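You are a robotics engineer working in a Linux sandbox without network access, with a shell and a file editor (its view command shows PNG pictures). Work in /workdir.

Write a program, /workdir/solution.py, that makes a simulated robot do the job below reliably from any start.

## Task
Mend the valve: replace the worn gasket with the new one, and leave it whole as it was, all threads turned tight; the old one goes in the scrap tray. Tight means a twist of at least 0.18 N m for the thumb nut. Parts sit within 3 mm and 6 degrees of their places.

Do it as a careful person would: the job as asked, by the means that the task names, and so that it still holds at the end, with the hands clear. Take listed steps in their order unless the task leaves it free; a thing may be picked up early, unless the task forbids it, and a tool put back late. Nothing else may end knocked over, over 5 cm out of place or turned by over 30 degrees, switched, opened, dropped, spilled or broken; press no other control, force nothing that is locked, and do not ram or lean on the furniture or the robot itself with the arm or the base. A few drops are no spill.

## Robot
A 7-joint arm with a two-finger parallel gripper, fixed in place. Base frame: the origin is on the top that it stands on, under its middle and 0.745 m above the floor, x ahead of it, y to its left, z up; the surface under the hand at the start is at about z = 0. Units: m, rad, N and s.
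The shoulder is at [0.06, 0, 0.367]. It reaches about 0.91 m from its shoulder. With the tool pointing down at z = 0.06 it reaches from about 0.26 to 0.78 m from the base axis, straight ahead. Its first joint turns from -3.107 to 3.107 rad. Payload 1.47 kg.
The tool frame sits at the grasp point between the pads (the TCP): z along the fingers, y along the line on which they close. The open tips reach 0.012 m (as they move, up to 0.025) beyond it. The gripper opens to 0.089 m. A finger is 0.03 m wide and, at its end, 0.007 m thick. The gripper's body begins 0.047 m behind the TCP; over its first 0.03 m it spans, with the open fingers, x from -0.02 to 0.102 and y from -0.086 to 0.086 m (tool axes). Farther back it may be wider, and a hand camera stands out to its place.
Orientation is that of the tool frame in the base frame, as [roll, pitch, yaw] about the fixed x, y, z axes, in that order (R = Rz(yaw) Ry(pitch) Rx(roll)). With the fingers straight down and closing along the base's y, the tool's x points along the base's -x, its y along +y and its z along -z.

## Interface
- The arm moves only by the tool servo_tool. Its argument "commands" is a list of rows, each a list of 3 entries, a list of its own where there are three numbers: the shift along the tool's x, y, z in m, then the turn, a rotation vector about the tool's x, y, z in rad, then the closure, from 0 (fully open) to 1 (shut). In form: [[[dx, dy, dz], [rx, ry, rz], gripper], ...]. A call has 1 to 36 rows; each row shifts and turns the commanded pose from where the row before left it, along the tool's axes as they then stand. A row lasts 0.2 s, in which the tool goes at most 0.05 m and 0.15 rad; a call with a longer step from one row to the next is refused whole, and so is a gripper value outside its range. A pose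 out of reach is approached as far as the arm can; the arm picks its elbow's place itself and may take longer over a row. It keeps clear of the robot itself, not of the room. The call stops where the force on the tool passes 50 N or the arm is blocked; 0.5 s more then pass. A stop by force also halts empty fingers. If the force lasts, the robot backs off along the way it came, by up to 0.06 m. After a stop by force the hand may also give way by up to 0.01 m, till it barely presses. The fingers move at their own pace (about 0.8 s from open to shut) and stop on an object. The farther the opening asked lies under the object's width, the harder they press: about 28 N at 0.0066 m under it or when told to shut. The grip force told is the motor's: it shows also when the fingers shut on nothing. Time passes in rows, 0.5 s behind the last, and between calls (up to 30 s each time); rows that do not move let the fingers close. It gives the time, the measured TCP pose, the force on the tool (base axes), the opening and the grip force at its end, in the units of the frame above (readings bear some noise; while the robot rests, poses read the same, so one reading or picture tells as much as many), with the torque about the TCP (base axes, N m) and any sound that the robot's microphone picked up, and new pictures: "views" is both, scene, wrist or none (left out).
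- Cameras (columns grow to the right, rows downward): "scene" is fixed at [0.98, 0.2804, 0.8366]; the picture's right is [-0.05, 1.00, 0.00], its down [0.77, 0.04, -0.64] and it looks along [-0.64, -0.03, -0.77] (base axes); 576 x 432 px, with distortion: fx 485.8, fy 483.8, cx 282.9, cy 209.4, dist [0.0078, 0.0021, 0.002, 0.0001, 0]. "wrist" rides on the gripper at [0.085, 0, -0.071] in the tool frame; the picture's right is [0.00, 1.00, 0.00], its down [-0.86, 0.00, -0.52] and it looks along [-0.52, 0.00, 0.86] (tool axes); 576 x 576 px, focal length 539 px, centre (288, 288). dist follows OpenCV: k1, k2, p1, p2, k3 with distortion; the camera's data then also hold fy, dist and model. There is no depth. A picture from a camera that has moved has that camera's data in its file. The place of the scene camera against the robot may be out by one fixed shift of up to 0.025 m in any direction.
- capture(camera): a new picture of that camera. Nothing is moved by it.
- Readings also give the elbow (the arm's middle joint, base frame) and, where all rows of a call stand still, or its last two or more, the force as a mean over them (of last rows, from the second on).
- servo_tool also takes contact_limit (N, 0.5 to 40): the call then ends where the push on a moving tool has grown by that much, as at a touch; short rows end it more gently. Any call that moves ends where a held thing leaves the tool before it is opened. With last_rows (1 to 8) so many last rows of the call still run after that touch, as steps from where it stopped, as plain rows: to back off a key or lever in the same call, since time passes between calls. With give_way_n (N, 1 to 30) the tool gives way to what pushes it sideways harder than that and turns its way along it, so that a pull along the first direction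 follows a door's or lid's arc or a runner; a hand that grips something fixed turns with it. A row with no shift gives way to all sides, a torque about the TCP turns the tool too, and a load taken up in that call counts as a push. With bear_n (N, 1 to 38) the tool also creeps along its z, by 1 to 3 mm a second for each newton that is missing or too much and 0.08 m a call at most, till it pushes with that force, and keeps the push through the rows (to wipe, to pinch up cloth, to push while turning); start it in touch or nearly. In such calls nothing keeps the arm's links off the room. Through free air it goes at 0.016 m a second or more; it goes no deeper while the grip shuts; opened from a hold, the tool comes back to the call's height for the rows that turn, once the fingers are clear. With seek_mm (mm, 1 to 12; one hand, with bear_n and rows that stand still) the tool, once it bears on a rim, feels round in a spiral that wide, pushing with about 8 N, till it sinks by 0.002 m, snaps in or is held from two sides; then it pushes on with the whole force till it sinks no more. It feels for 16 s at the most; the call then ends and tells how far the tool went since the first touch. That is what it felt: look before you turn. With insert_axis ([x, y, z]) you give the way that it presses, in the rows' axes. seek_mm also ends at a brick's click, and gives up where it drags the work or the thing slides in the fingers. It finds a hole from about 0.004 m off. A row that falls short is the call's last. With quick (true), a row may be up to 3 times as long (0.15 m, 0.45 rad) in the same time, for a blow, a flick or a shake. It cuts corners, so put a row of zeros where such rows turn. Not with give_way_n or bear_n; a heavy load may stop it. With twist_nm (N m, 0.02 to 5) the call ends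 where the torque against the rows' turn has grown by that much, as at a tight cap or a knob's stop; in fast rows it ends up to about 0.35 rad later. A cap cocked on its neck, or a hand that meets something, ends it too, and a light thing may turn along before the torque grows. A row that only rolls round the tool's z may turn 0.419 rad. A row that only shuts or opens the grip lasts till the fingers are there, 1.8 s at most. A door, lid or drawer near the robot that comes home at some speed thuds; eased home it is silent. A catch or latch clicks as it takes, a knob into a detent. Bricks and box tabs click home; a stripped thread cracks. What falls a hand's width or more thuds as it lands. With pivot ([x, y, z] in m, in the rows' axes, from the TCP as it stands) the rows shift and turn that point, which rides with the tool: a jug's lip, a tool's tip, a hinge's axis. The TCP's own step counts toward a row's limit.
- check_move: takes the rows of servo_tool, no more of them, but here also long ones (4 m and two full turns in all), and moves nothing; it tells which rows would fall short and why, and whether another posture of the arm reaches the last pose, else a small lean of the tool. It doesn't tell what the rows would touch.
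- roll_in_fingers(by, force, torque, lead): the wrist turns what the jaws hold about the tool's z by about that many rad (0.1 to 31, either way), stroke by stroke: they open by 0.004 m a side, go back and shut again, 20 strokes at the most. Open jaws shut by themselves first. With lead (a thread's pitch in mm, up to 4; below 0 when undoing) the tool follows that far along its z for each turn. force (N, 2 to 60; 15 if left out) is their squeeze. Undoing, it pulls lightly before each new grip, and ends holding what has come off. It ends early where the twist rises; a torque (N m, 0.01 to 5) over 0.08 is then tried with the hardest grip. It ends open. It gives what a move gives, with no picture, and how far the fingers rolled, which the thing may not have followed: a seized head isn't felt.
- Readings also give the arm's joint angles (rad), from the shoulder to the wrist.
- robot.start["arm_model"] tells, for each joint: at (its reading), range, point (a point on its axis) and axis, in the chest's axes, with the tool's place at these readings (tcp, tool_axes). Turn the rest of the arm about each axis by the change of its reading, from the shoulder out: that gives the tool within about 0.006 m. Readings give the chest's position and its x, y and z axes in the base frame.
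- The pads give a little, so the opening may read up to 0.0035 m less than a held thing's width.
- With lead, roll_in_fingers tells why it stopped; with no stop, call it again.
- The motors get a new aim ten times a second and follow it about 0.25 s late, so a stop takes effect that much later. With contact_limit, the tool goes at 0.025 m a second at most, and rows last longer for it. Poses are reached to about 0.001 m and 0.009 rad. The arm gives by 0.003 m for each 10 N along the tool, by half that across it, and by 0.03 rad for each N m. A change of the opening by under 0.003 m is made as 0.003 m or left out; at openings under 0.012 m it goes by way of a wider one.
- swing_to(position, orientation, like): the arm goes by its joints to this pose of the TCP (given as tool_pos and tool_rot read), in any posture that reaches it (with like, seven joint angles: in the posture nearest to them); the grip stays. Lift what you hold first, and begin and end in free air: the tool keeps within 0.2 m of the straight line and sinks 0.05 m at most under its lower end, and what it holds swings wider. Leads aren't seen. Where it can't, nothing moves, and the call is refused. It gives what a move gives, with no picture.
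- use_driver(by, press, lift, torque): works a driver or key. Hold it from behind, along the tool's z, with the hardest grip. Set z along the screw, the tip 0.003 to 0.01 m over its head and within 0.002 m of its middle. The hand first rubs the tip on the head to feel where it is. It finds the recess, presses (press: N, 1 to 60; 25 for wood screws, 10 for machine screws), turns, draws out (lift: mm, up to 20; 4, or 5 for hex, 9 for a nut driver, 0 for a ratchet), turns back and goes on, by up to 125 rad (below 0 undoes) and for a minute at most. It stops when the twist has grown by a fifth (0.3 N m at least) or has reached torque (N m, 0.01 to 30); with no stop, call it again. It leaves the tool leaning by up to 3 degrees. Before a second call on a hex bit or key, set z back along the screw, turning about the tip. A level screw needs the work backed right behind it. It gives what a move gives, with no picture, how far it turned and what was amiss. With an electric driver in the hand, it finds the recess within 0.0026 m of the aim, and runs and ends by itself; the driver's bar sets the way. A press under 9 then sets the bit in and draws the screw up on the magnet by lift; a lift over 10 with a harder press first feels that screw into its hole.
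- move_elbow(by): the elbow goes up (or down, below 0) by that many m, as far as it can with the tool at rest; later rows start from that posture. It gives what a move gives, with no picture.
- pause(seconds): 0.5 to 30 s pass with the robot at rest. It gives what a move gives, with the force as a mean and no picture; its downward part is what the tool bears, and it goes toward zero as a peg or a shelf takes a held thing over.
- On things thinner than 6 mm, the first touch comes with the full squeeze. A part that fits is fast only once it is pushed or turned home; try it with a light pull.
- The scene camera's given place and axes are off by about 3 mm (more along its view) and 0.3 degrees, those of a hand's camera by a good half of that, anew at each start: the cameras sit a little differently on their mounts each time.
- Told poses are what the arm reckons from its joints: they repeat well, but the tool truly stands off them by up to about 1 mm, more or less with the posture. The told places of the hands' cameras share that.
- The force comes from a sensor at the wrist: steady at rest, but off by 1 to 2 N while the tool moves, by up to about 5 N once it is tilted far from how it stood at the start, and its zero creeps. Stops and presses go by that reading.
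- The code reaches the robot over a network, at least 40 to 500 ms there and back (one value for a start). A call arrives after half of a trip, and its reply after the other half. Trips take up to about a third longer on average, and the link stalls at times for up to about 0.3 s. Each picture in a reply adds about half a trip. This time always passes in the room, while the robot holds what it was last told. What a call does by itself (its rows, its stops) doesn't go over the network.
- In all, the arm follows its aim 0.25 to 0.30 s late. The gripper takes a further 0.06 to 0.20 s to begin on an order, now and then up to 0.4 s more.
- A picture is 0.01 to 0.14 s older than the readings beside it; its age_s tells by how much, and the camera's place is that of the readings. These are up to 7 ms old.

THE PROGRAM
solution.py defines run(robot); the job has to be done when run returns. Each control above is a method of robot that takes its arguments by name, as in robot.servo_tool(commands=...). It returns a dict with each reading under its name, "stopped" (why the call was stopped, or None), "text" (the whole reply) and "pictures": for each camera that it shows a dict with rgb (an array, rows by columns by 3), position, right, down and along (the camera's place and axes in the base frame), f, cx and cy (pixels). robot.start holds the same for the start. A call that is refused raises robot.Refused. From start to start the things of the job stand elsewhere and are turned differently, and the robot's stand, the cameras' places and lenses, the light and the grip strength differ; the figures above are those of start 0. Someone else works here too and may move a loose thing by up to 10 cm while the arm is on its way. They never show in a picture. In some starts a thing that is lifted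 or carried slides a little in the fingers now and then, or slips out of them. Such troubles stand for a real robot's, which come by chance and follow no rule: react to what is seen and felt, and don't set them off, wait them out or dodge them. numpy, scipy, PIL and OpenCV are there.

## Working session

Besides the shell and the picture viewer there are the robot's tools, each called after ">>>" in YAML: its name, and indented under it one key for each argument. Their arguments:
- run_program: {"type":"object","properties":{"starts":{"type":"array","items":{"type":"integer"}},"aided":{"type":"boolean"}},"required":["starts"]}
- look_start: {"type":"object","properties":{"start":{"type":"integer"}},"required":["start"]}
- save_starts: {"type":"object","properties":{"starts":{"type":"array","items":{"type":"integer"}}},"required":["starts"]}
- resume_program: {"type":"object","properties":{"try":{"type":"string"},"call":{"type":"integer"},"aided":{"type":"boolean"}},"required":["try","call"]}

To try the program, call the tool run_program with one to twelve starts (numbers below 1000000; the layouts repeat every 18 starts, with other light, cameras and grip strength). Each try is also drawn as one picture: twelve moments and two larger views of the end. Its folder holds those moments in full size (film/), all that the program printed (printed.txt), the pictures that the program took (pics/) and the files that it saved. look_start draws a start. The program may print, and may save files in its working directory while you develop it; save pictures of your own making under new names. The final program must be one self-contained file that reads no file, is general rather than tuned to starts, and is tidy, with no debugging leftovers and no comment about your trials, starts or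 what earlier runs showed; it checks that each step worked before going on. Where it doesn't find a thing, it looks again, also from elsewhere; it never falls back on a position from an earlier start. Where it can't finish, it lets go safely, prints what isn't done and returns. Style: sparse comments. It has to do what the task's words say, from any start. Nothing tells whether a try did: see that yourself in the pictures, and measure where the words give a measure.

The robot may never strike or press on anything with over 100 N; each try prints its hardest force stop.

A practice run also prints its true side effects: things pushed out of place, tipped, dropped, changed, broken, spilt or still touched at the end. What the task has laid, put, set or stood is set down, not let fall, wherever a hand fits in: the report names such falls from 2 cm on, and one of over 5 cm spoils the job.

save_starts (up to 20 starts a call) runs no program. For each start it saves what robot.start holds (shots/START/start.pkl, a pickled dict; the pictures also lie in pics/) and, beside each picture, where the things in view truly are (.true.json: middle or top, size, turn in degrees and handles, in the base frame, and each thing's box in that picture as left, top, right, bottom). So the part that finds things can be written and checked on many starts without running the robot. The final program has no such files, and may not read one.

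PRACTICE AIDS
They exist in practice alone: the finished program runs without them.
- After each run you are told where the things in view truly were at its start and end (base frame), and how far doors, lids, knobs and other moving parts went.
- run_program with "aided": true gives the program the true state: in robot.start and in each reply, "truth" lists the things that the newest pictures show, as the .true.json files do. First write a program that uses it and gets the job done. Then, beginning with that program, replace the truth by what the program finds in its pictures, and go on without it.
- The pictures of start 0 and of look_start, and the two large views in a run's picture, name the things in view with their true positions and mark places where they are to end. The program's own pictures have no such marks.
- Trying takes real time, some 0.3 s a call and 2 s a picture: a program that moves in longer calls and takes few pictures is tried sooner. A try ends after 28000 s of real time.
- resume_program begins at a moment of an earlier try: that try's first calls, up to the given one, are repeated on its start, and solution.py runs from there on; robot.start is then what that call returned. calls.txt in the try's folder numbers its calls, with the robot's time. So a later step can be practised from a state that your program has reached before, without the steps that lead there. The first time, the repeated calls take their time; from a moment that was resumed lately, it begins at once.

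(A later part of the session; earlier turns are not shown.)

```bash
cd /workdir && cat src/d_parts.py src/e_arm.py src/f_bench.py dev.py
```

```text
STUD_ANGLES = np.radians([90, 210, 330])
STUD_CIRCLE = 0.076
SPOKE_ANGLES = np.radians(90 + 72 * np.arange(5))


def placed(solids, T):
    return [s.moved(T) for s in solids]


def spread_round(angles, solids):
    return [s for a in angles for s in placed(solids, level((0, 0, 0), a))]


def gasket_shape(colour):
    spoke = Solid(colour, 0, 0.009, (0.017, 0.0035), at=frame((0.028, 0, 0)))
    return [Solid(colour, 0, 0.009, 0.05, 0.043), Solid(colour, 0, 0.009, 0.013, 0.0048),
            *spread_round(SPOKE_ANGLES, [spoke])]


NUT = [Solid('yellow', 0, 0.007, 0.008), Solid('yellow', 0.007, 0.019, 0.013)]
HANDLE = [Solid('blue', 0.0005, 0.035, 0.015), Solid('blue', 0.0206, 0.0345, (0.0398, 0.0091)),
          Solid('blue', 0.0236, 0.033, (0.0415, 0.0091)), Solid('blue', 0.0236, 0.033, (0.0398, 0.0105))]
LID = [Solid('dark', 0, 0.0078, 0.0602), Solid('dark', 0.0078, 0.04, 0.023),
       *spread_round(STUD_ANGLES, [Solid('dark', 0, 0.0065, 0.012, at=frame((STUD_CIRCLE, 0, 0))),
                                   Solid('dark', 0, 0.0065, (0.006, 0.0103), at=frame((0.064, 0, 0)))]),
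       *spread_round(np.radians(range(30, 360, 60)),
                     [Solid('white', 0, 0.0002, (0.0092, 0.0016), at=frame((0.044, 0, 0.014), (0, 0.375, 0)))])]
ROTOR = [Solid('grey', 0.0005, 0.0085, 0.05), Solid('white', 0.0115, 0.0117, 0.0477),
         Solid('', 0.012, 0.039, 0.0185), Solid('', 0.039, 0.085, 0.0095)]
BODY = [Solid('', 0, 0.08, 0.06, 0.0525)]
TRAY = [Solid('orange', 0, 0.022, (0.074, 0.069))]
GASKET_Z, ROTOR_Z, LID_Z, NUT_Z, HANDLE_Z = 0.054, 0.063, 0.08, 0.086, 0.128
VALVE = [*placed(LID, frame(LID_Z * UP)), *placed(HANDLE, frame(HANDLE_Z * UP)),
         *spread_round(STUD_ANGLES, placed(NUT, frame((STUD_CIRCLE, 0, NUT_Z))))]


def spot_valve(picture):
    """A rough pose of the whole valve from its handle and nuts."""
    blue, yellow = picture.colour('blue'), cv2.GaussianBlur(picture.colour('yellow'), (0, 0), 2)
    steps = np.arange(-0.018, 0.0181, 0.003)
    dx, dy, yaw = (a.ravel() for a in np.meshgrid(steps, steps, np.radians(np.arange(0, 360, 4))))
    best = Fit(0.0, None)
    for uv in blobs(blue > 0.5, 60)[:8]:
        middle = picture.unproject(uv, 0.154) * [1, 1, 0] + np.stack([dx, dy, 0 * dx], -1)
        nuts = picture.read(yellow, middle[:, None] + polar(STUD_CIRCLE, yaw[:, None] + STUD_ANGLES, 0.1))
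        bar = picture.read(blue, middle[:, None] + polar(np.linspace(-0.036, 0.036, 7), yaw[:, None], 0.158))
        lid = picture.read(np.maximum(yellow, blue), middle[:, None] + polar(0.05, yaw[:, None] + STUD_ANGLES, 0.09))
        score = nuts.mean(1) * bar.mean(1) * (1 - 0.3 * lid.mean(1))
        k = score.argmax()
        if score[k] > best.quality:
            best = Fit(score[k], level(middle[k], yaw[k]))
    return best


def calibrate(sightings):
    """The valve's pose and the hand camera's error, from (picture, pose seen, its accuracy) at several headings."""
    marks = np.vstack([polar(0.06, STUD_ANGLES, 0.095), [(0, 0, 0.16)]])
    first = sightings[-1][1] * 1
    first[2, 3] = 0

    def unknowns(x):
        return first @ level(x[:3], x[3]), frame(x[4:7], x[7:])

    def misses(x):
        valve, lens = unknowns(x)
        seen = [(apply(p.told @ lens @ inv(p.eye) @ T, marks) - apply(valve, marks)).ravel() / (2 * accuracy)
                for p, T, accuracy in sightings]
        return np.concatenate([*seen, x[2:3] / 0.0003, x[4:7] / 0.002, x[7:] / 0.003])

    return unknowns(least_squares(misses, np.zeros(10), x_scale=0.001).x)


def rib_turn(picture, T):
    """By how much the rotor's six ribs stand turned from where T has them."""
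    angles = np.radians(np.arange(0, 360, 0.5))
    points = apply(T, polar(np.linspace(0.026, 0.044, 12)[:, None], angles, 0.013))
    uv = picture.project(points)
    grey = sample(picture.smooth, uv).sum(-1)
    busy = np.abs(np.roll(grey, 1, 1) - np.roll(grey, -1, 1))
    hidden = np.min([s.moved(T).depth(picture.eye[:3, 3], picture.rays(uv).reshape(-1, 3)) for s in ROTOR[2:]], 0)
    seen = picture.pixel(picture.clear, uv, False) & np.isinf(hidden).reshape(grey.shape)
    seen = ndimage.minimum_filter1d(seen, 9, mode='wrap')
    folded = [a.reshape(-1, 120).sum(0) for a in (np.sqrt(busy) * seen, seen)]
    profile = ndimage.gaussian_filter1d(folded[0] / np.maximum(folded[1], 1), 6, mode='wrap')
    return wrap(angles[profile.argmax()], PI / 3)


class Part:
    """A loose thing: its shape, how it is gripped, and where it is believed to be."""

    def __init__(self, name, solids, outline, disc, fold, grip=None, width=0.0):
        self.name, self.solids, self.disc, self.fold, self.width = name, solids, disc, fold, width
        self.radius, self.height = outline
        self.grip = grip
        self.pose = self.home = self.held = self.parking = None

    @property
    def opening(self):
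        return self.width + (0.009 if self.fold == 5 else 0.016)

    def alike(self, T):
        """The poses that look the same as T."""
        return [T @ level((0, 0, 0), a) for a in np.linspace(0, 2 * PI, self.fold or 18, endpoint=False)]

    def turned_like(self, T, other):
        """Of the poses that look the same as T, the one turned most like the other."""
        turn = yaw_of(inv(T) @ other)
        return T @ level((0, 0, 0), turn - wrap(turn, 2 * PI / self.fold) if self.fold else turn)

    def hunt(self, picture, floor=0.0, taken=()):
        """Looks all over the picture for the thing, standing upright."""
        z, inner, outer = self.disc
        places = likely_places(picture, self.solids[0].colour, floor + z, inner, outer, 5)
        turns = np.arange(0, 2 * PI / self.fold, 0.2) if self.fold in (2, 3, 5) else [0.0]
        slack = max(0.004, self.height / 6)
        fits = [locate(picture, self.solids, [level((x, y, floor), a) for a in turns], (slack, slack, 0.001, 0, 0, 0.1))
                for x, y, _ in places if all(apart((x, y), other) > 0.02 for other in taken)]
        return max(fits, key=lambda found: found.quality, default=Fit(0.0, None))


def gasket(name, colour):
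    corner = hand_at(polar(0.032, SPOKE_ANGLES[0], 0.0022), SPOKE_ANGLES[0] + PI, 0.44)
    return Part(name, gasket_shape(colour), (0.05, 0.009), (0.006, 0.043, 0.05), 5, corner @ frame((0.015, 0, -0.025)), 0.007)


def from_above(z):
    return hand_at(z * UP, 0.0)


class Dropped(Exception):
    """What the hand held has left it."""


def azimuth(T):
    return np.arctan2(T[1, 3], T[0, 3] - SHOULDER[0])


def coordinates(T):
    """Bearing, distance, height, heading off the bearing, and lean."""
    lean = turn_of(inv(hand_at(T[:3, 3], heading_of(T))) @ T)
    return np.array([azimuth(T), apart(T[:3, 3], SHOULDER), T[2, 3], wrap(heading_of(T) - azimuth(T)), *lean])


def from_coordinates(c):
    return hand_at(SHOULDER + polar(c[1], c[0], c[2]), c[0] + c[3]) @ frame(turn=c[4:])


def way(start, goal, step):
    """Poses from start to goal, round the robot and never through the wrist's end stop."""
    a, b = coordinates(start), coordinates(goal)
    b[0] = a[0] + wrap(b[0] - a[0])
    d = b - a
    length = np.linalg.norm([d[0] * max(a[1], b[1]), d[1], d[2]])
    count = int(max(length / step, (abs(d[0] + d[3]) + np.linalg.norm(d[4:])) / 0.14)) + 1
    return [from_coordinates(a + d * (k + 1) / count) for k in range(count)]


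def closure(opening):
    return float(np.clip(1 - opening / FULL_OPEN, 0, 1))


def rows_through(poses, opening):
    steps = [inv(a) @ b for a, b in zip(poses, poses[1:])]
    return [[T[:3, 3].tolist(), turn_of(T).tolist(), closure(opening)] for T in steps]


class Arm:
    """Moves the hand and keeps track of the commanded pose, from which all rows count."""

    def __init__(self, robot):
        self.robot = robot
        self.now = robot.start
        self.aim = self.pose
        self.opening = self.width
        self.holding = False
        self.lens = np.eye(4)
        self.balance = np.ones(3, np.float32)
        self.heard = ''

    @property
    def pose(self):
        T = frame(self.now['tool_pos'])
        T[:3, :3] = Rotation.from_euler('xyz', self.now['tool_rot']).as_matrix()
        return T

    @property
    def width(self):
        return self.now['gripper_width']

    @property
    def force(self):
        return np.array(self.now['force'])

    @property
    def twist(self):
        return self.now['wrist_torque'][2]

    def take(self, reply):
        self.now = reply
        self.heard += ''.join(line for line in reply['text'].splitlines() if line.startswith('heard'))

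    def swing(self, goal):
        """Goes to a pose in free air, with the elbow up and the wrist unwound."""
        bearing = float(azimuth(goal))
        like = [bearing, 0, 0, 1.9, 0, 1.2, float(wrap(bearing - heading_of(goal)))]
        angles = Rotation.from_matrix(goal[:3, :3]).as_euler('xyz')
        try:
            self.take(self.robot.swing_to(position=goal[:3, 3].tolist(), orientation=angles.tolist(), like=like))
        except self.robot.Refused:
            return False
        there = np.linalg.norm(self.pose[:3, 3] - goal[:3, 3]) < 0.003
        self.aim = goal if there else self.pose
        return there

    def picture(self, camera='wrist'):
        data = self.robot.capture(camera=camera)['pictures'][camera]
        if camera != 'wrist':
            return Picture(data)
        picture = Picture(data, self.pose, self.width)
        picture.eye, picture.balance = picture.told @ self.lens, self.balance
        return picture


WOOD = np.array([1.0, 0.8, 0.57])
CELL = 0.005
# Low points of the hand in the tool frame: finger roots, body and camera, and the box on its back.
HAND = np.array([(x, y, -0.02) for x in (-0.02, 0.02) for y in (-0.05, 0.05)]
                + [(x, y, -0.047) for x in (-0.02, 0.04) for y in (-0.07, 0, 0.07)]
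                + [(0.105, y, -0.047) for y in (-0.045, 0, 0.045)] + [(-0.085, y, -0.08) for y in (-0.04, 0.04)])


def wood_colour(pictures, valve):
    """The colour of the bench round the valve, with green at 1."""
    ring = apply(valve, polar(np.array([[0.11], [0.125], [0.14]]), np.linspace(0, 2 * PI, 90)).reshape(-1, 3))
    rgb = np.vstack([sample(p.smooth, p.project(ring)[None])[0][p.read(p.clear, ring, False)] for p in pictures]) + 1
    rgb = rgb[(rgb[:, 0] > 1.2 * rgb[:, 2]) & (rgb[:, 0] < 250)]
    return np.median(rgb / rgb[:, 1:2], 0)


def wooden(picture):
    r, g, b = cv2.split(cv2.GaussianBlur(picture.smooth, (0, 0), 1.5) * picture.balance / WOOD.astype(np.float32) + 1)
    glare = ramp(picture.smooth[..., 0], 235, 255)
    return (np.abs(np.log(r / g) + 0.02 * glare) < 0.085) & (np.abs(np.log(b / g) - 0.02) < 0.13) & (g > 45)


def strain(hand):
    """A measure of how awkward a pose of the hand is for the arm; above 1 it is hardly in reach."""
    wrist = apply(hand, np.array([0, 0, -0.247]))
    reach = np.hypot(apart(wrist, SHOULDER), wrist[2] - 0.367)
    off = abs(wrap(heading_of(hand) - azimuth(hand)))
    return ramp(0.34 - reach, 0, 0.2) * 2 + ramp(reach, 0.6, 0.8) * 2 + 0.1 * off + ramp(off, 2.0, 3.0) * 2


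class Bench:
    """Where the bench top is bare, and what stands on it."""

    def __init__(self, valve, pictures, known):
        self.origin = valve[:3, 3] * [1, 1, 0] - [0.6, 0.6, 0]
        steps = np.arange(0, 1.2, CELL)
        x, y = np.meshgrid(steps, steps, indexing='ij')
        self.grid = self.origin + np.stack([x, y, 0 * x], -1)
        votes = np.zeros(x.shape)
        for picture in pictures:
            eye = picture.eye[:3, 3]
            behind = Solid('', 0, 0.125, 0.1, at=valve).depth(eye, (self.grid - eye).reshape(-1, 3)).reshape(x.shape) < 1
            seen = picture.read(picture.clear, self.grid, False)
            votes += np.where(picture.read(wooden(picture), self.grid, False), 1.0, -0.9 * ~behind) * seen
        top = votes > 0
        for middle, radius, _ in known:
            top |= np.linalg.norm(self.grid[..., :2] - middle[:2], axis=-1) < radius + 0.012
        top = ndimage.binary_opening(ndimage.binary_closing(top), iterations=2)
        labels, _ = ndimage.label(top)
        top = labels == labels[len(steps) // 2, len(steps) // 2]
        self.margin = CELL * (ndimage.distance_transform_edt(top) - ndimage.distance_transform_edt(~top))

    def inland(self, points):
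        """How far the points lie from the bench's edge and from things unknown."""
        ij = np.clip(np.rint((points - self.origin)[..., :2] / CELL), 0, len(self.margin) - 1).astype(int)
        return self.margin[ij[..., 0], ij[..., 1]]

    def gap(self, points, things):
        """The room round the points; things are (middle, radius, top)."""
        room = self.inland(points) + points[..., 2] / 4
        for middle, radius, top in things:
            beside = np.linalg.norm(points[..., :2] - middle[:2], axis=-1) - radius
            room = np.minimum(room, np.maximum(beside, points[..., 2] - top))
        return room

    def parking(self, part, start, things, tall):
        """A bare place for the part with room for the hand, and the hand's heading there."""
        places = self.grid[::2, ::2].reshape(-1, 3)
        reach = np.linalg.norm((places - SHOULDER)[:, :2], axis=1)
        places = places[(self.inland(places) > part.radius) & (reach > 0.27) & (reach < 0.68)]
        bearing = np.arctan2(places[:, 1], places[:, 0] - SHOULDER[0])
        radius = max(part.radius, part.opening / 2 + 0.012)
        edge = self.inland(places) - radius
        room = self.gap(places, things) - radius
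        worth = (np.minimum(room, 0.03) + 3 * np.minimum(room - 0.012, 0) + 0.5 * np.minimum(edge, 0.06)
                 - 0.07 * np.linalg.norm(places[:, :2] - start[:2], axis=1))
        best = -np.inf, None, None
        for off in np.linspace(-1.8, 1.8, 9):
            low = apply(part.grip, HAND)
            turn = (bearing + off)[:, None]
            points = places[:, None] + polar(np.hypot(low[:, 0], low[:, 1]), turn + np.arctan2(low[:, 1], low[:, 0]), low[:, 2])
            total = worth + 3 * np.minimum(self.gap(points, tall).min(1) - 0.015, 0) - 0.002 * abs(off)
            if len(total) and total.max() > best[0]:
                k = total.argmax()
                best = total[k], places[k], bearing[k] + off
        return best
import glob, json, pickle, sys, time
import numpy as np, cv2
from PIL import Image
SRC = sorted(glob.glob('/workdir/src/[a-z]_*.py'))
for f in SRC:
    exec(compile(open(f).read(), f, 'exec'))
from viz import save, gam
MOUNT = np.eye(4); MOUNT[:3] = np.array([[0, 1, 0], [-0.856, 0, -0.517], [-0.517, 0, 0.856], [0.085, 0, -0.071]]).T
def pic(f, opening=0.0888):
    c = json.load(open(f.replace('.png', '.json')))
    c['rgb'] = np.array(Image.open(f).convert('RGB'))
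    p = Picture(c)
    if 'wrist' in f: p.hand, p.opening = p.told @ inv(MOUNT), opening
    return p
def rp(run, n, opening=0.0888):
    return pic(glob.glob(f'/workdir/runs/{run:03d}_*/pics/{n:03d}_wrist.png')[0], opening)
def things(s):
    out = {}
    for c in ('scene', 'wrist'):
        for t in json.load(open(f'/workdir/shots/{s % 18}/pics/000_{c}.true.json'))['things']:
            out.setdefault(t['name'], t)
    return out
def show(T): return np.round(T[:3, 3] * 1000, 1).tolist(), np.round(np.degrees([T[2, 1], -T[2, 0], yaw_of(T)]), 1).tolist()
def valve_truth(s):
    t = things(s)['valve handle']; return level([*t['centre'][:2], 0], np.radians(t['yaw']))
def survey(s, run=17):
    return [pic(f) for f in sorted(glob.glob(f'/workdir/runs/{run:03d}_start{s}/pics/*_wrist.png'))[1:]]
def overlay(p, solids, T, zoom=2, size=None, g=0.7):
    pts, n, col = outline(p, solids, T)
    uv = p.project(apply(T, pts))
    im = cv2.resize(gam(p.rgb, g), None, fx=zoom, fy=zoom, interpolation=cv2.INTER_CUBIC)
    for q in (uv + 0.5) * zoom - 0.5:
        cv2.circle(im, (int(round(q[0] * 16)), int(round(q[1] * 16))), 16, (0, 255, 0), -1, cv2.LINE_AA, 4)
    if size and len(uv):
        c = np.clip(((uv.min(0) + uv.max(0)) / 2 * zoom).astype(int), size // 2, np.array(im.shape[1::-1]) - size // 2)
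        im = im[c[1] - size // 2:c[1] + size // 2, c[0] - size // 2:c[0] + size // 2]
    return im
```

```bash
cd /workdir && cat src/c_parts.py; echo ----; cat t1.py; echo ----; cat viz.py mont.py; echo ---; cat lib.py; echo; ls runs/016_start15 runs/016_start15/pics | head -50; cat runs/016_start15/printed.txt | head -80
```

```text
STUD_ANGLES = np.radians([90, 210, 330])
STUD_CIRCLE = 0.076
----


def run(robot):
    arm = Arm(robot)
    t = [t for t in robot.capture(camera='scene')['truth'] if t['name'] == 'valve handle'][0]
    V = level([*t['centre'][:2], 0], np.radians(t['yaw']))
    def go(goal, step=0.03, poses=None):
        poses = poses or way(arm.aim, goal, step)
        arm.take(robot.servo_tool(commands=rows_through([arm.aim] + poses, 0.0)))
        arm.aim = poses[-1]
        D = inv(arm.aim) @ arm.pose
        print(arm.now['time_s'], np.round(coordinates(arm.aim)[1:4], 3), np.round(D[:3, 3] * 1000, 1), np.round(turn_of(D), 3), arm.now['joint angles'], arm.now['elbow'], arm.now['stopped'])
    az = azimuth(V)
    print(arm.swing(hand_at(SHOULDER + polar(0.36, az, 0.25), az)))
    go(hand_at(V[:3, 3] + 0.24 * UP, az))
    go(hand_at(V[:3, 3] + 0.2 * UP, az))
    P = apply(V, polar(STUD_CIRCLE, STUD_ANGLES[1], 0.2)); az = azimuth(frame(P))
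    go(hand_at(P, az))
    P[2] = 0.135
    go(hand_at(P, az))
    h = 0
    for to in (1, 2, 2.4, 0, -1, -2, -2.4, 0, 2.0, -2.0):
        go(None, poses=[hand_at(P, az + a) for a in np.linspace(h, to, int(abs(to - h) / 0.4) + 2)[1:]]); h = to
----
import json, glob, numpy as np, cv2
from PIL import Image
def load(f):
    c = json.load(open(f.replace('.png', '.json')))
    for k in ['position', 'right', 'down', 'along']: c[k] = np.array(c[k])
    c['rgb'] = np.array(Image.open(f).convert('RGB'))
    return c
def pics(run, cam='wrist'): return sorted(glob.glob(glob.glob(f'/workdir/runs/{run:03d}_*')[0] + f'/pics/*_{cam}.png'))
def proj(c, P):
    d = np.asarray(P) - c['position']
    z = d @ c['along']
    return np.stack([c['cx'] + c['f'] * (d @ c['right']) / z, c['cy'] + c.get('fy', c['f']) * (d @ c['down']) / z], -1)
def ortho(c, ctr, half, res):
    n = int(round(half / res)); a = np.arange(-n, n + 1) * res
    X, Y = np.meshgrid(ctr[0] + a, ctr[1] - a)
    uv = proj(c, np.stack([X, Y, np.full_like(X, ctr[2])], -1)).astype(np.float32)
    return cv2.remap(c['rgb'], uv[..., 0], uv[..., 1], cv2.INTER_CUBIC)
def gam(im, g=0.6): return (255 * (im / 255.0) ** g).astype(np.uint8)
def grid(im, res, step=0.01):
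    im = im.copy(); n = im.shape[0] // 2; s = step / res
    for k in range(-int(n / s), int(n / s) + 1):
        for j in range(-int(n / s), int(n / s) + 1):
            cv2.circle(im, (int(round(n + k * s)), int(round(n + j * s))), 1, (0, 255, 0), -1)
    return im
def save(ims, cols=None, f='/workdir/pics/m.png'):
    cols = cols or len(ims); h = max(i.shape[0] for i in ims); w = max(i.shape[1] for i in ims)
    out = np.zeros((h * ((len(ims) + cols - 1) // cols), w * cols, 3), np.uint8)
    for k, i in enumerate(ims):
        if i.ndim == 2: i = np.dstack([i] * 3)
        out[k // cols * h:k // cols * h + i.shape[0], k % cols * w:k % cols * w + i.shape[1]] = i
    Image.fromarray(out).save(f)
import sys
from PIL import Image
out=sys.argv[1]; cols=int(sys.argv[2]); sc=float(sys.argv[3]); fs=sys.argv[4:]
ims=[Image.open(f).convert('RGB') for f in fs]
w=max(i.width for i in ims); h=max(i.height for i in ims)
W,H=int(w*sc),int(h*sc)
im=Image.new('RGB',(W*cols,H*((len(ims)+cols-1)//cols)))
for k,i in enumerate(ims): im.paste(i.resize((int(i.width*sc),int(i.height*sc)),Image.LANCZOS),((k%cols)*W,(k//cols)*H))
im.save(out)
---
import numpy as np
from scipy.spatial.transform import Rotation as Rot
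Z = np.array([0, 0, 1.0])
def wrap(a): return (a + np.pi) % (2 * np.pi) - np.pi
def rot(rpy): return Rot.from_euler('xyz', rpy).as_matrix()
def down(yaw, tilt=0.0):
    c, s = np.cos(yaw), np.sin(yaw)
    return np.array([[c, s, 0], [s, -c, 0], [0, 0, -1.0]]) @ Rot.from_rotvec([0, tilt, 0]).as_matrix()
def heading(R): return np.arctan2(R[0, 1], -R[1, 1])
def polar(r, a): return np.array([r * np.cos(a), r * np.sin(a), 0])
def clos(w): return float(np.clip(1 - w / 0.0888, 0, 1))

class Arm:
    def __init__(self, robot):
        self.r = robot
        self.last = robot.start
        self.g = 1.0 if self.last['grip_force'] > 10 else clos(self.last['gripper_width'])
    @property
    def p(self): return np.array(self.last['tool_pos'], float)
    @property
    def R(self): return rot(self.last['tool_rot'])
    @property
    def q(self): return self.last['joint angles']
    def rows(self, p, R, g, step=0.045):
        p0, R0 = self.p, self.R
        y0, y1 = heading(R0), heading(R)
        az0, az1 = np.arctan2(p0[1], p0[0]), np.arctan2(p[1], p[0])
        dy = wrap(y1 - y0)
        q7 = self.q[6] + wrap(az1 - az0) - dy
        if abs(q7) > np.pi: dy += 2 * np.pi * np.sign(q7)
        l0 = Rot.from_matrix(down(y0).T @ R0).as_rotvec(); l1 = Rot.from_matrix(down(y1).T @ R).as_rotvec()
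        n = int(max(1, np.ceil(np.linalg.norm(p - p0) / step), np.ceil((abs(dy) + np.linalg.norm(l1 - l0)) / 0.145)))
        rows, Rk = [], R0
        for k in range(1, n + 1):
            Rn = down(y0 + dy * k / n) @ Rot.from_rotvec(l0 + (l1 - l0) * k / n).as_matrix()
            rows.append([list(Rk.T @ (p - p0) / n), list(Rot.from_matrix(Rk.T @ Rn).as_rotvec()), g])
            Rk = Rn
        return rows
    def go(self, p, R=None, g=None, step=0.045, **kw):
        if g is not None: self.g = g
        R = self.R if R is None else R
        rows = self.rows(np.array(p, float), R, self.g, step)
        while rows:
            self.last = self.r.servo_tool(commands=rows[:36], **kw)
            rows = rows[36:]
            if self.last['stopped']: break
        return self.last

CAM = np.array([0.085, 0, -0.071])
ALONG = np.array([-0.517, 0, 0.856])
def view(tgt, yaw, d, tilt=0.0):
    R = down(yaw, tilt)
    return np.array(tgt) - R @ (CAM + ALONG * d), R
def brief(o, tag=''):
    extra = [l for l in o['text'].split('\n') if not l.startswith(('time_s', 'tool_', 'force:', 'wrist_t', 'gripper_w', 'grip_f', 'joint a', 'elbow', 'chest', 'joints allow', 'truth'))]
    print(tag, o['time_s'], o['tool_pos'], o['tool_rot'], 'F', o['force'], 'T', o['wrist_torque'], 'w', o['gripper_width'], o['grip_force'], 'q7', o['joint angles'][6], ' | '.join(extra)[:70])
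def grip(A, g, **kw):
    A.g = g
    A.last = A.r.servo_tool(commands=[[[0, 0, 0], [0, 0, 0], g]], **kw)
    return A.last
def truth(A, only='', cam='wrist'):
    o = A.r.capture(camera=cam)
    for t in o['truth']:
        if 'centre' in t and only and any(k in t['name'] for k in only.split(',')): print('   ', t['name'], t['centre'], t['size'], t['yaw'], t['tilt'], t['foot_top_z'])
    return o
def swing(A, p, R):
    az = np.arctan2(p[1], p[0])
    A.last = A.r.swing_to(position=list(p), orientation=list(Rot.from_matrix(R).as_euler('xyz')), like=[az, 0, 0, 1.9, 0, 1.2, wrap(az - heading(R))])
    return A.last
def spin(A, by, lead=0.001, g=None, rate=0.41, **kw):
    if g is not None: A.g = g
    n = int(np.ceil(abs(by) / rate))
    A.last = A.r.servo_tool(commands=[[[0, 0, lead * by / n / 6.283], [0, 0, by / n], A.g]] * n, **kw)
    return A.last
def thing(A, name, cam='wrist'):
    return [t for t in A.r.capture(camera=cam)['truth'] if t['name'] == name]
def fine(A, p, R, n=4):
    for k in range(n):
        A.go(p, R)
        if np.linalg.norm(A.p - p) < 0.0004: break

runs/016_start15:
calls.txt
film
film.png
pics
printed.txt
solution.py

runs/016_start15/pics:
526_wrist.json
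526_wrist.png
531_wrist.json
531_wrist.png
533_wrist.json
533_wrist.png
535_wrist.json
535_wrist.png
537_wrist.json
537_wrist.png
548_wrist.json
548_wrist.png
touch 676.3 [0.5, 0.0849, 0.1881] [-3.141, 0.004, 0.0] F [-0.2, 0.2, 1.2] T [-0.02, 0.0, -0.01] w 0.0 22.4 q7 0.185 stopped in row 4: the force on the tool changed by as much as was aske
bear 679.4 [0.5008, 0.0852, 0.188] [3.141, 0.0, -0.002] F [-1.9, -0.3, 15.7] T [-0.09, 0.13, 0.0] w 0.0 22.0 q7 0.188 mean force: [-2.29, -0.36, 13.86]
['chest position: [-0.0002, -0.0001, 0.3669]', 'chest axes: [[1.0, 0.0, 0.0003], [0.0, 1.0, 0.0], [-0.0003, 0.0, 1.0]]']
    valve handle [0.5, 0.085, 0.146] [0.084, 0.03, 0.035] -3.0 0 [0.129, 0.164]
bear 682.8 [0.501, 0.0854, 0.1877] [3.138, 0.003, -0.002] F [-3.3, -0.2, 26.8] T [-0.06, 0.15, -0.02] w 0.0 22.3 q7 0.194 mean force: [-2.67, -0.49, 24.12]
['chest position: [-0.0002, -0.0001, 0.3669]', 'chest axes: [[1.0, 0.0, 0.0005], [0.0, 1.0, 0.0001], [-0.0005, -0.0001, 1.0]]']
    valve handle [0.5, 0.085, 0.146] [0.084, 0.03, 0.035] -3.0 0 [0.128, 0.164]
bear 686.1 [0.5003, 0.0851, 0.1866] [3.141, 0.0, -0.002] F [-1.0, -0.2, 32.5] T [-0.07, 0.02, 0.01] w 0.0 21.9 q7 0.19 mean force: [-1.79, -0.17, 31.13] | heard: snap
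['chest axes: [[1.0, 0.0, 0.0005], [0.0, 1.0, 0.0001], [-0.0005, -0.0001, 1.0]]', 'heard: snap']
    valve handle [0.5, 0.084, 0.145] [0.084, 0.03, 0.035] -3.0 0 [0.127, 0.163]
bear 689.4 [0.5001, 0.0851, 0.1866] [-3.14, -0.004, -0.002] F [0.8, 0.7, 37.7] T [-0.06, 0.11, 0.0] w 0.0 22.1 q7 0.188 mean force: [-0.9, 0.19, 37.3]
['chest position: [-0.0003, -0.0001, 0.3669]', 'chest axes: [[1.0, 0.0, 0.0006], [0.0, 1.0, 0.0001], [-0.0006, -0.0001, 1.0]]']
    valve handle [0.5, 0.084, 0.145] [0.084, 0.03, 0.035] -3.0 0 [0.127, 0.163]
pull 697.5 [0.4999, 0.0848, 0.1698] [-3.138, 0.004, -0.004] F [0.3, 0.6, -0.3] T [-0.01, 0.01, -0.01] w 0.03 27.4 q7 0.182 
pull 698.4 [0.4998, 0.0847, 0.17] [-3.136, 0.002, -0.004] F [0.8, 0.5, -3.4] T [0.01, -0.06, -0.01] w 0.03 27.5 q7 0.182 
pull 699.3 [0.4997, 0.0847, 0.17] [-3.136, 0.002, -0.004] F [1.6, 0.4, -6.5] T [0.04, -0.06, -0.01] w 0.03 27.4 q7 0.182 
pull 700.2 [0.4996, 0.0846, 0.1701] [-3.136, 0.002, -0.004] F [2.2, 0.4, -9.6] T [0.05, -0.08, -0.01] w 0.03 27.6 q7 0.18 
pull 701.1 [0.4996, 0.0847, 0.1701] [-3.138, 0.004, -0.004] F [1.6, -1.2, -12.1] T [0.01, -0.08, 0.0] w 0.03 27.4 q7 0.183 
    valve handle [0.499, 0.085, 0.146] [0.084, 0.03, 0.035] -3.0 0 [0.128, 0.163]
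```

```bash
cd /workdir && cat shots/0/pics/000_scene.true.json | head -80; cat runs/016_start15/calls.txt | head -40
```

```text
{"time_s": 0.0, "things": [{"name": "new gasket", "centre": [0.493, 0.31, 0.005], "size": [0.1, 0.095, 0.009], "yaw": -9.0, "tilt": 0, "foot_top_z": [0.0, 0.009], "box": [289, 276, 341, 325]}, {"name": "valve rotor", "centre": [0.329, 0.308, 0.106], "size": [0.1, 0.1, 0.085], "yaw": 45.0, "tilt": 0, "foot_top_z": [0.063, 0.148]}, {"name": "valve lid", "centre": [0.319, 0.317, 0.1], "size": [0.156, 0.15, 0.04], "yaw": 45.0, "tilt": 0, "foot_top_z": [0.08, 0.12], "box": [274, 186, 348, 244]}, {"name": "thumb nut", "centre": [0.275, 0.361, 0.095], "size": [0.026, 0.026, 0.019], "yaw": 45.0, "tilt": 0, "foot_top_z": [0.086, 0.105], "box": [336, 178, 349, 191]}, {"name": "thumb nut", "centre": [0.309, 0.234, 0.096], "size": [0.026, 0.026, 0.019], "yaw": 45.0, "tilt": 0, "foot_top_z": [0.086, 0.105], "box": [273, 188, 286, 201]}, {"name": "thumb nut", "centre": [0.402, 0.327, 0.096], "size": [0.026, 0.026, 0.019], "yaw": 45.0, "tilt": 0, "foot_top_z": [0.086, 0.105], "box": [319, 226, 333, 241]}, {"name": "valve handle", "centre": [0.329, 0.308, 0.145], "size": [0.084, 0.03, 0.035], "yaw": 45.0, "tilt": 0, "foot_top_z": [0.128, 0.163], "box": [299, 168, 337, 200]}, {"name": "valve scrap", "top": [0.626, 0.421, 0.004], "size": [0.144, 0.134], "yaw": -52.0}, {"name": "leaflet", "centre": [0.194, 0.542, 0.133], "size": [0.42, 0.193, 0.265], "yaw": 30.0, "tilt": 0, "foot_top_z": [0.0, 0.265], "box": [334, 37, 553, 276]}]}1 3.4 s swing_to
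2 4.5 s servo_tool
3 5.5 s servo_tool
4 7.4 s servo_tool
5 9.1 s servo_tool
6 10.0 s servo_tool
7 11.9 s servo_tool
8 13.6 s servo_tool
9 15.4 s servo_tool
10 16.7 s servo_tool
11 18.2 s servo_tool
12 18.4 s capture
13 21.5 s swing_to
14 22.9 s servo_tool
15 23.8 s servo_tool
16 25.1 s servo_tool
17 28.2 s servo_tool
18 29.3 s servo_tool
19 32.5 s servo_tool
20 33.4 s servo_tool
21 34.7 s servo_tool
22 37.8 s servo_tool
23 38.9 s servo_tool
24 42.0 s servo_tool
25 42.9 s servo_tool
26 44.2 s servo_tool
27 47.3 s servo_tool
28 48.6 s servo_tool
29 51.7 s servo_tool
30 52.6 s servo_tool
31 53.9 s servo_tool
32 57.0 s servo_tool
33 58.2 s servo_tool
34 61.4 s servo_tool
35 62.3 s servo_tool
36 63.6 s servo_tool
37 66.7 s servo_tool
38 67.8 s servo_tool
39 71.1 s servo_tool
40 71.9 s servo_tool
```

View /workdir/start0/pics/000_scene.png

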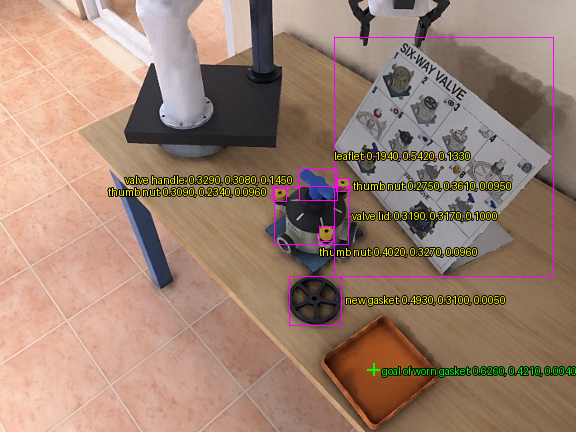

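```bash
cd /workdir && for r in 010 011 012 013 014 015 016; do echo "=== $r"; sed -n '/^def run/,$p' runs/${r}_start15/solution.py | head -70; done
```

```text
=== 010
def run(robot):
    A = Arm(robot)
    print(A.q)
    C = np.array([0.5, 0.085, 0])
    th = 0.44
    def gp(ctr, a):
        R = down(a - np.pi, th)
        return ctr + polar(0.032, a) + 0.0025 * Z - R @ [-0.015, 0, 0.025], R
    p, R = gp(np.array([0.855, 0.148, 0.004]), 0.17 + np.pi)
    A.go(A.p + 0.03 * Z)
    A.go(p + 0.12 * Z, R); brief(A.last); print(A.q); truth(A)
    A.go(p + 0.02 * Z, R)
    brief(A.go(p - 0.005 * Z, R, contact_limit=3), 'tray'); print(A.q)
    grip(A, clos(0.016))
    A.go(p + 0.1 * Z, R); truth(A, 'worn,tray')
    G = np.array([0.687, -0.006, 0])
    a = np.radians(-159 + 90 + 72)
    p, R = gp(G, a)
    swing(A, p + 0.15 * Z, R); print(A.q)
    A.go(p + 0.05 * Z, R); truth(A)
    fine(A, p + 0.015 * Z, R)
    brief(A.go(p, R, contact_limit=4), 'down')
    brief(grip(A, 1.0), 'grip')
    A.go(p + 0.14 * Z, R); truth(A, 'new')
    p, R = gp(C + 0.054 * Z, np.radians(18))
    A.go(p + 0.08 * Z, R); print(A.q)
    fine(A, p + 0.035 * Z, R); truth(A, 'new')
    brief(A.go(p - 0.004 * Z, R, contact_limit=5), 'insert'); print(p); truth(A, 'new')
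    grip(A, clos(0.016))
    A.go(p + 0.05 * Z, R); truth(A, 'new')
    A.go(p + 0.14 * Z, R, clos(0.04))
    R = down(0)
    P = np.array([0.45, 0.27, 0])
    swing(A, P + 0.2 * Z, R)
    fine(A, P + 0.12 * Z, R)
    A.go(P + 0.087 * Z, R); grip(A, 1.0)
    A.go(P + 0.21 * Z, R)
    A.go(C + 0.21 * Z, R)
    fine(A, C + 0.175 * Z, R); truth(A, 'rotor')
    brief(A.go(C + 0.146 * Z, R, contact_limit=5), 'rotor'); truth(A, 'rotor')
    grip(A, clos(0.06))
    A.go(C + 0.22 * Z, R); truth(A, 'rotor,spring,washer,new')
    P = np.array([0.2995, 0.0503, 0])
    A.go(P + 0.22 * Z, R)
    fine(A, P + 0.08 * Z, R)
    A.go(P + 0.0505 * Z, R); grip(A, 1.0)
    A.go(P + 0.22 * Z, R)
    A.go(C + 0.22 * Z, R)
    fine(A, C + 0.205 * Z, R); truth(A, 'lid')
    brief(A.go(C + 0.155 * Z, R, contact_limit=5), 'lid'); truth(A, 'lid')
    brief(A.go(C + 0.126 * Z, R, contact_limit=5), 'lid'); truth(A, 'lid')
    grip(A, clos(0.06))
    A.go(C + 0.22 * Z, R); truth(A, 'lid,rotor')
=== 011
def run(robot):
    A = Arm(robot)
    print(A.q)
    C = np.array([0.5, 0.085, 0])
    th = 0.44
    def gp(ctr, a):
        R = down(a - np.pi, th)
        return ctr + polar(0.032, a) + 0.0025 * Z - R @ [-0.015, 0, 0.025], R
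    G = np.array([0.687, -0.006, 0])
    a = np.radians(-159 + 90 + 72*4)
    p, R = gp(G, a)
    swing(A, p + 0.15 * Z, R); print(A.q)
    A.go(p + 0.05 * Z, R); truth(A)
    fine(A, p + 0.015 * Z, R)
    brief(A.go(p, R, contact_limit=4), 'down')
    brief(grip(A, 1.0), 'grip')
    A.go(p + 0.14 * Z, R); truth(A, 'new')
    p, R = gp(C + 0.054 * Z, np.radians(234))
    A.go(p + 0.08 * Z, R); print(A.q)
    fine(A, p + 0.035 * Z, R); truth(A, 'new')
    brief(A.go(p - 0.004 * Z, R, contact_limit=5), 'insert'); print(p); truth(A, 'new')
    grip(A, clos(0.016))
    A.go(p + 0.05 * Z, R); truth(A, 'new')
    A.go(p + 0.14 * Z, R, clos(0.04))
    R = down(0)
    P = np.array([0.45, 0.27, 0])
    swing(A, P + 0.2 * Z, R)
    fine(A, P + 0.12 * Z, R)
    A.go(P + 0.087 * Z, R); grip(A, 1.0)
    A.go(P + 0.21 * Z, R)
    A.go(C + 0.21 * Z, R)
    fine(A, C + 0.175 * Z, R); truth(A, 'rotor')
    brief(A.go(C + 0.146 * Z, R, contact_limit=5), 'rotor'); truth(A, 'rotor')
    grip(A, clos(0.06))
    A.go(C + 0.22 * Z, R); truth(A, 'rotor,spring,washer,new')
    P = np.array([0.2995, 0.0503, 0])
    A.go(P + 0.22 * Z, R)
    fine(A, P + 0.08 * Z, R)
    A.go(P + 0.0505 * Z, R); grip(A, 1.0)
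    A.go(P + 0.22 * Z, R)
    A.go(C + 0.22 * Z, R)
    fine(A, C + 0.205 * Z, R); truth(A, 'lid')
    brief(A.go(C + 0.155 * Z, R, contact_limit=5), 'lid'); truth(A, 'lid')
    brief(A.go(C + 0.126 * Z, R, contact_limit=5), 'lid'); truth(A, 'lid')
    grip(A, clos(0.06))
    A.go(C + 0.22 * Z, R); truth(A, 'lid,rotor')
=== 012
def run(robot):
    A = Arm(robot)
    print(A.q)
    C = np.array([0.5, 0.085, 0])
    th = 0.44
    def gp(ctr, a):
        R = down(a - np.pi, th)
        return ctr + polar(0.032, a) + 0.0025 * Z - R @ [-0.015, 0, 0.025], R
    G = np.array([0.687, -0.006, 0])
    a = np.radians(-159 + 90 + 72*4)
    p, R = gp(G, a)
    swing(A, p + 0.15 * Z, R); print(A.q)
    g = thing(A, 'new gasket')[0]; print(g)
    p, R = gp(np.array(g['centre']) * [1, 1, 0], np.radians(g['yaw'] + 90 + 72*4))
    A.go(p + 0.05 * Z, R); truth(A)
    fine(A, p + 0.015 * Z, R)
    brief(A.go(p, R, contact_limit=4), 'down')
    brief(grip(A, 1.0), 'grip')
    A.go(p + 0.14 * Z, R); truth(A, 'new')
    p, R = gp(C + 0.054 * Z, np.radians(234))
    A.go(p + 0.08 * Z, R); print(A.q)
    fine(A, p + 0.035 * Z, R); truth(A, 'new')
    brief(A.go(p - 0.004 * Z, R, contact_limit=5), 'insert'); print(p); truth(A, 'new')
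    grip(A, clos(0.016))
    A.go(p + 0.05 * Z, R); truth(A, 'new')
    A.go(p + 0.14 * Z, R, clos(0.04))
    R = down(0)
    P = np.array([0.45, 0.27, 0])
    swing(A, P + 0.2 * Z, R)
    fine(A, P + 0.12 * Z, R)
    A.go(P + 0.087 * Z, R); grip(A, 1.0)
    A.go(P + 0.21 * Z, R)
    A.go(C + 0.21 * Z, R)
    fine(A, C + 0.175 * Z, R); truth(A, 'rotor')
    brief(A.go(C + 0.146 * Z, R, contact_limit=5), 'rotor'); truth(A, 'rotor')
    grip(A, clos(0.06))
    A.go(C + 0.22 * Z, R); truth(A, 'rotor,spring,washer,new')
    P = np.array([0.2995, 0.0503, 0])
    A.go(P + 0.22 * Z, R)
    fine(A, P + 0.08 * Z, R)
    brief(A.go(P + 0.0505 * Z, R)); brief(grip(A, 1.0)); truth(A, 'lid')
    brief(A.go(P + 0.22 * Z, R), 'lift'); print(A.last['text']); truth(A, 'lid')
    brief(A.go(C + 0.22 * Z, R), 'over')
    fine(A, C + 0.205 * Z, R); truth(A, 'lid')
    brief(A.go(C + 0.155 * Z, R, contact_limit=5), 'lid'); truth(A, 'lid')
    brief(A.go(C + 0.126 * Z, R, contact_limit=5), 'lid'); truth(A, 'lid')
    grip(A, clos(0.06))
    A.go(C + 0.22 * Z, R); truth(A, 'lid,rotor')
=== 013
def run(robot):
    A = Arm(robot)
    print(A.q)
    C = np.array([0.5, 0.085, 0])
    th = 0.44
    def gp(ctr, a):
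        R = down(a - np.pi, th)
        return ctr + polar(0.032, a) + 0.0025 * Z - R @ [-0.015, 0, 0.025], R
    G = np.array([0.687, -0.006, 0])
    a = np.radians(-159 + 90 + 72*4)
    p, R = gp(G, a)
    swing(A, p + 0.15 * Z, R); print(A.q)
    for k in range(2):
        g = thing(A, 'new gasket')[0]
        p, R = gp(np.array(g['centre']) * [1, 1, 0], np.radians(g['yaw'] + 90 + 72*4))
        A.go(p + 0.05 * Z, R)
    fine(A, p + 0.015 * Z, R)
    brief(A.go(p, R, contact_limit=4), 'down')
    brief(grip(A, 1.0), 'grip')
    A.go(p + 0.14 * Z, R); truth(A, 'new')
    p, R = gp(C + 0.054 * Z, np.radians(234))
    A.go(p + 0.08 * Z, R); print(A.q)
    fine(A, p + 0.035 * Z, R); truth(A, 'new')
    brief(A.go(p - 0.004 * Z, R, contact_limit=5), 'insert'); print(p); truth(A, 'new')
    grip(A, clos(0.016))
    A.go(p + 0.05 * Z, R); truth(A, 'new')
    A.go(p + 0.14 * Z, R, clos(0.04))
    R = down(0)
    P = np.array([0.45, 0.27, 0])
    swing(A, P + 0.2 * Z, R)
    fine(A, P + 0.12 * Z, R)
    A.go(P + 0.087 * Z, R); grip(A, 1.0)
    A.go(P + 0.21 * Z, R)
    A.go(C + 0.21 * Z, R)
    fine(A, C + 0.175 * Z, R); truth(A, 'rotor')
    brief(A.go(C + 0.146 * Z, R, contact_limit=5), 'rotor'); truth(A, 'rotor')
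    grip(A, clos(0.06))
    A.go(C + 0.22 * Z, R); truth(A, 'rotor,spring,washer,new')
    P = np.array([0.2995, 0.0503, 0])
    A.go(P + 0.22 * Z, R)
    fine(A, P + 0.08 * Z, R)
    brief(A.go(P + 0.0505 * Z, R)); brief(grip(A, 1.0)); truth(A, 'lid')
    brief(A.go(P + 0.22 * Z, R), 'lift'); print(A.last['text']); truth(A, 'lid')
    brief(A.go(C + 0.22 * Z, R), 'over')
    fine(A, C + 0.205 * Z, R); truth(A, 'lid')
    brief(A.go(C + 0.155 * Z, R, contact_limit=5), 'lid'); truth(A, 'lid')
    brief(A.go(C + 0.126 * Z, R, contact_limit=5), 'lid'); truth(A, 'lid')
    grip(A, clos(0.06))
    A.go(C + 0.22 * Z, R); truth(A, 'lid,rotor')

    for k, a in enumerate([90, 210, 330]):
        P = np.array([[0.359, 0.429, 0.501][k], -0.05, 0])
        N = C + polar(0.076, np.radians(a))
        az = np.arctan2(N[1], N[0])
        A.go(P + 0.2 * Z, down(0), clos(0.04))
        fine(A, P + 0.06 * Z, down(0))
        A.go(P + 0.032 * Z); brief(grip(A, 1.0), 'grip')
        brief(A.go(P + 0.2 * Z), 'lift')
        R = down(az + 2.2)
        A.go(N + 0.2 * Z, R)
        fine(A, N + 0.135 * Z, R); truth(A, 'nut')
        brief(A.go(N + 0.12 * Z, R, contact_limit=5), 'on'); truth(A, 'nut')
        if k: continue
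        for j in range(12):
            o = spin(A, 4.4, twist_nm=0.25); brief(o, 'spin')
            if o['stopped']: print(o['stopped']); break
            grip(A, clos(0.036))
            spin(A, -4.4, lead=0)
            if j < 3: print([t['foot_top_z'] for t in thing(A, 'thumb nut')])
            A.go([*N[:2], A.p[2]], R)
=== 014
def run(robot):
    A = Arm(robot)
    C = np.array([0.5, 0.085, 0])
    def tq(tag):
        o = robot.pause(seconds=0.5); A.last = o
        print(tag, 'yaw', o['tool_rot'][2], 'T', o['wrist_torque'][2], 'F', o['force'], o['gripper_width'], [l for l in o['text'].split('\n') if 'heard' in l], end=' ')
        print([t['yaw'] for t in thing(A, 'thumb nut')][0])
    tq('now')
    spin(A, -0.6, lead=0, rate=0.1); tq('back')
    for k in range(14):
        spin(A, 0.08, lead=0); tq(k)
    grip(A, clos(0.04))
    A.go([*A.p[:2], 0.23])
    P = np.array([0.3298, 0.2208, 0]); R = down(0)
    A.go(P + 0.23 * Z, R, clos(0.05))
    fine(A, P + 0.07 * Z, R)
    A.go(P + 0.042 * Z, R); grip(A, 1.0)
    A.go(P + 0.22 * Z, R)
    A.go(C + 0.22 * Z, R)
    fine(A, C + 0.2 * Z, R); truth(A, 'handle')
    brief(A.go(C + 0.165 * Z, R, contact_limit=4), 'on'); truth(A, 'handle')
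    for k in range(5):
        brief(A.go([*C[:2], 0.170 - 0.002 * k], R), 'push'); truth(A, 'handle')
    A.go(C + 0.170 * Z, R)
    brief(A.go(C + 0.172 * Z, R), 'pull')
    grip(A, clos(0.05))
    A.go(C + 0.22 * Z, R); truth(A, 'handle,rotor')
=== 015
def run(robot):
    A = Arm(robot)
    C = np.array([0.5, 0.085, 0]); R = down(0)
    swing(A, C + 0.23 * Z, R); brief(A.last)
    def mv(d, g=1.0, n=1, **kw):
        A.last = robot.servo_tool(commands=[[list(R.T @ np.array(d) / n), [0, 0, 0], g]] * n, **kw); return A.last
    def pp(): return (np.round((A.p - C - 0.23 * Z) * 1000, 1).tolist(), np.round(Rot.from_matrix(A.R @ R.T).as_rotvec() * 1000).tolist())
    mv([0, 0, 0]); print(pp())
    mv([0, 0, 0]); print(pp())
    for ax in range(2):
        for s in (1, -1):
            out = []
            for k in range(5):
                d = np.zeros(3); d[ax] = s * 0.0003; mv(d); out.append(pp())
            print(*out)
    for k in range(4):
        mv([0, 0, 0.01]); mv([0, 0, -0.01]); print(pp(), end=' ')
    print()
    for k in range(4):
        mv([0, 0, 0.01]); mv([0, 0, -0.01], n=5); print(pp(), end=' ')
    print()
    o = mv([0, 0, -0.05], contact_limit=3, n=10); brief(o, 'touch'); print(o['stopped'])
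    for k in range(7):
        brief(mv([0, 0, -0.0017]), 'press'); truth(A, 'handle')
    mv([0, 0, 0.03], n=3)
    swing(A, C + 0.22 * Z, R)
    mv([0, 0, 0], clos(0.05))
    mv([0, 0, -0.05], clos(0.05), n=2)
    mv([0, 0, 0])
    for k in range(7):
        brief(mv([0, 0, 0.001]), 'pull')
    truth(A, 'handle,rotor')
=== 016
def run(robot):
    A = Arm(robot)
    C = np.array([0.5, 0.085, 0]); R = down(0)
    def mv(d, g=1.0, n=1, **kw):
        A.last = robot.servo_tool(commands=[[list(R.T @ np.array(d) / n), [0, 0, 0], g]] * n, **kw); return A.last
    swing(A, C + 0.2 * Z, R); mv([0, 0, 0])
    o = mv([0, 0, -0.02], contact_limit=3, n=4); brief(o, 'touch')
    for f in (15, 25, 32, 38):
        o = mv([0, 0, 0], n=12, bear_n=f, give_way_n=2); brief(o, 'bear'); print(o['text'].split('\n')[-2:]); truth(A, 'handle')
    mv([0, 0, 0.03], n=3)
    swing(A, C + 0.22 * Z, R)
    mv([0, 0, 0], clos(0.05))
    mv([0, 0, -0.05], clos(0.05), n=2)
    mv([0, 0, 0])
    for k in range(5):
        brief(mv([0, 0, 0.001]), 'pull')
    truth(A, 'handle,rotor')
```

```bash
cd /workdir && ls runs/0{08,09,10,11,12,13,14,15}_start15/pics | grep -v json | tr '\n' ' '; sed -n '/^def run/,$p' runs/017_start0/solution.py
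```

```text
runs/008_start15/pics: 202_wrist.png 204_wrist.png 206_wrist.png 211_wrist.png 214_wrist.png 220_wrist.png 222_wrist.png 224_wrist.png 229_wrist.png 232_wrist.png 238_wrist.png 242_wrist.png 244_wrist.png  runs/009_start15/pics: 245_wrist.png 287_wrist.png 289_wrist.png 291_wrist.png 297_wrist.png 300_wrist.png 301_scene.png  runs/010_start15/pics: 302_scene.png 305_wrist.png 310_wrist.png  runs/011_start15/pics: 312_wrist.png 315_wrist.png 324_wrist.png 328_wrist.png 330_wrist.png 333_wrist.png 347_wrist.png 349_wrist.png 352_wrist.png 364_wrist.png 367_wrist.png 369_wrist.png 372_wrist.png  runs/012_start15/pics: 313_wrist.png 315_wrist.png 317_wrist.png 325_wrist.png 331_wrist.png 334_wrist.png 337_wrist.png 352_wrist.png 354_wrist.png 358_wrist.png 366_wrist.png 368_wrist.png 374_wrist.png 376_wrist.png 379_wrist.png 382_wrist.png  runs/013_start15/pics: 313_wrist.png 315_wrist.png 317_wrist.png 326_wrist.png 329_wrist.png 331_wrist.png 334_wrist.png 348_wrist.png 350_wrist.png 353_wrist.png 362_wrist.png 364_wrist.png 368_wrist.png 370_wrist.png 372_wrist.png 375_wrist.png 390_wrist.png 392_wrist.png 396_wrist.png 403_wrist.png 409_wrist.png 440_wrist.png  runs/014_start15/pics: 441_wrist.png 443_wrist.png 446_wrist.png 449_wrist.png 452_wrist.png 455_wrist.png 458_wrist.png 461_wrist.png 464_wrist.png 467_wrist.png 470_wrist.png 473_wrist.png 477_wrist.png 480_wrist.png 483_wrist.png 486_wrist.png 489_wrist.png 505_wrist.png 507_wrist.png 509_wrist.png 512_wrist.png 514_wrist.png 516_wrist.png 518_wrist.png 523_wrist.png  runs/015_start15/pics: 525_wrist.png 568_wrist.png 570_wrist.png 572_wrist.png 574_wrist.png 576_wrist.png 578_wrist.png 580_wrist.png 593_wrist.png def run(robot):
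    arm = Arm(robot)
    s, V = spot_valve(Picture(robot.start['pictures']['scene']))
    print(s, V[:3, 3], yaw_of(V))
    for k in (-2.36, -0.79, 0.79, 2.36):
        h = azimuth(V) + k
        ok = arm.swing(hand_at(V[:3, 3] + polar(0.04, h, 0.34), h))
        print(ok, arm.now['joint angles'], arm.now['time_s'])
        arm.picture()
```

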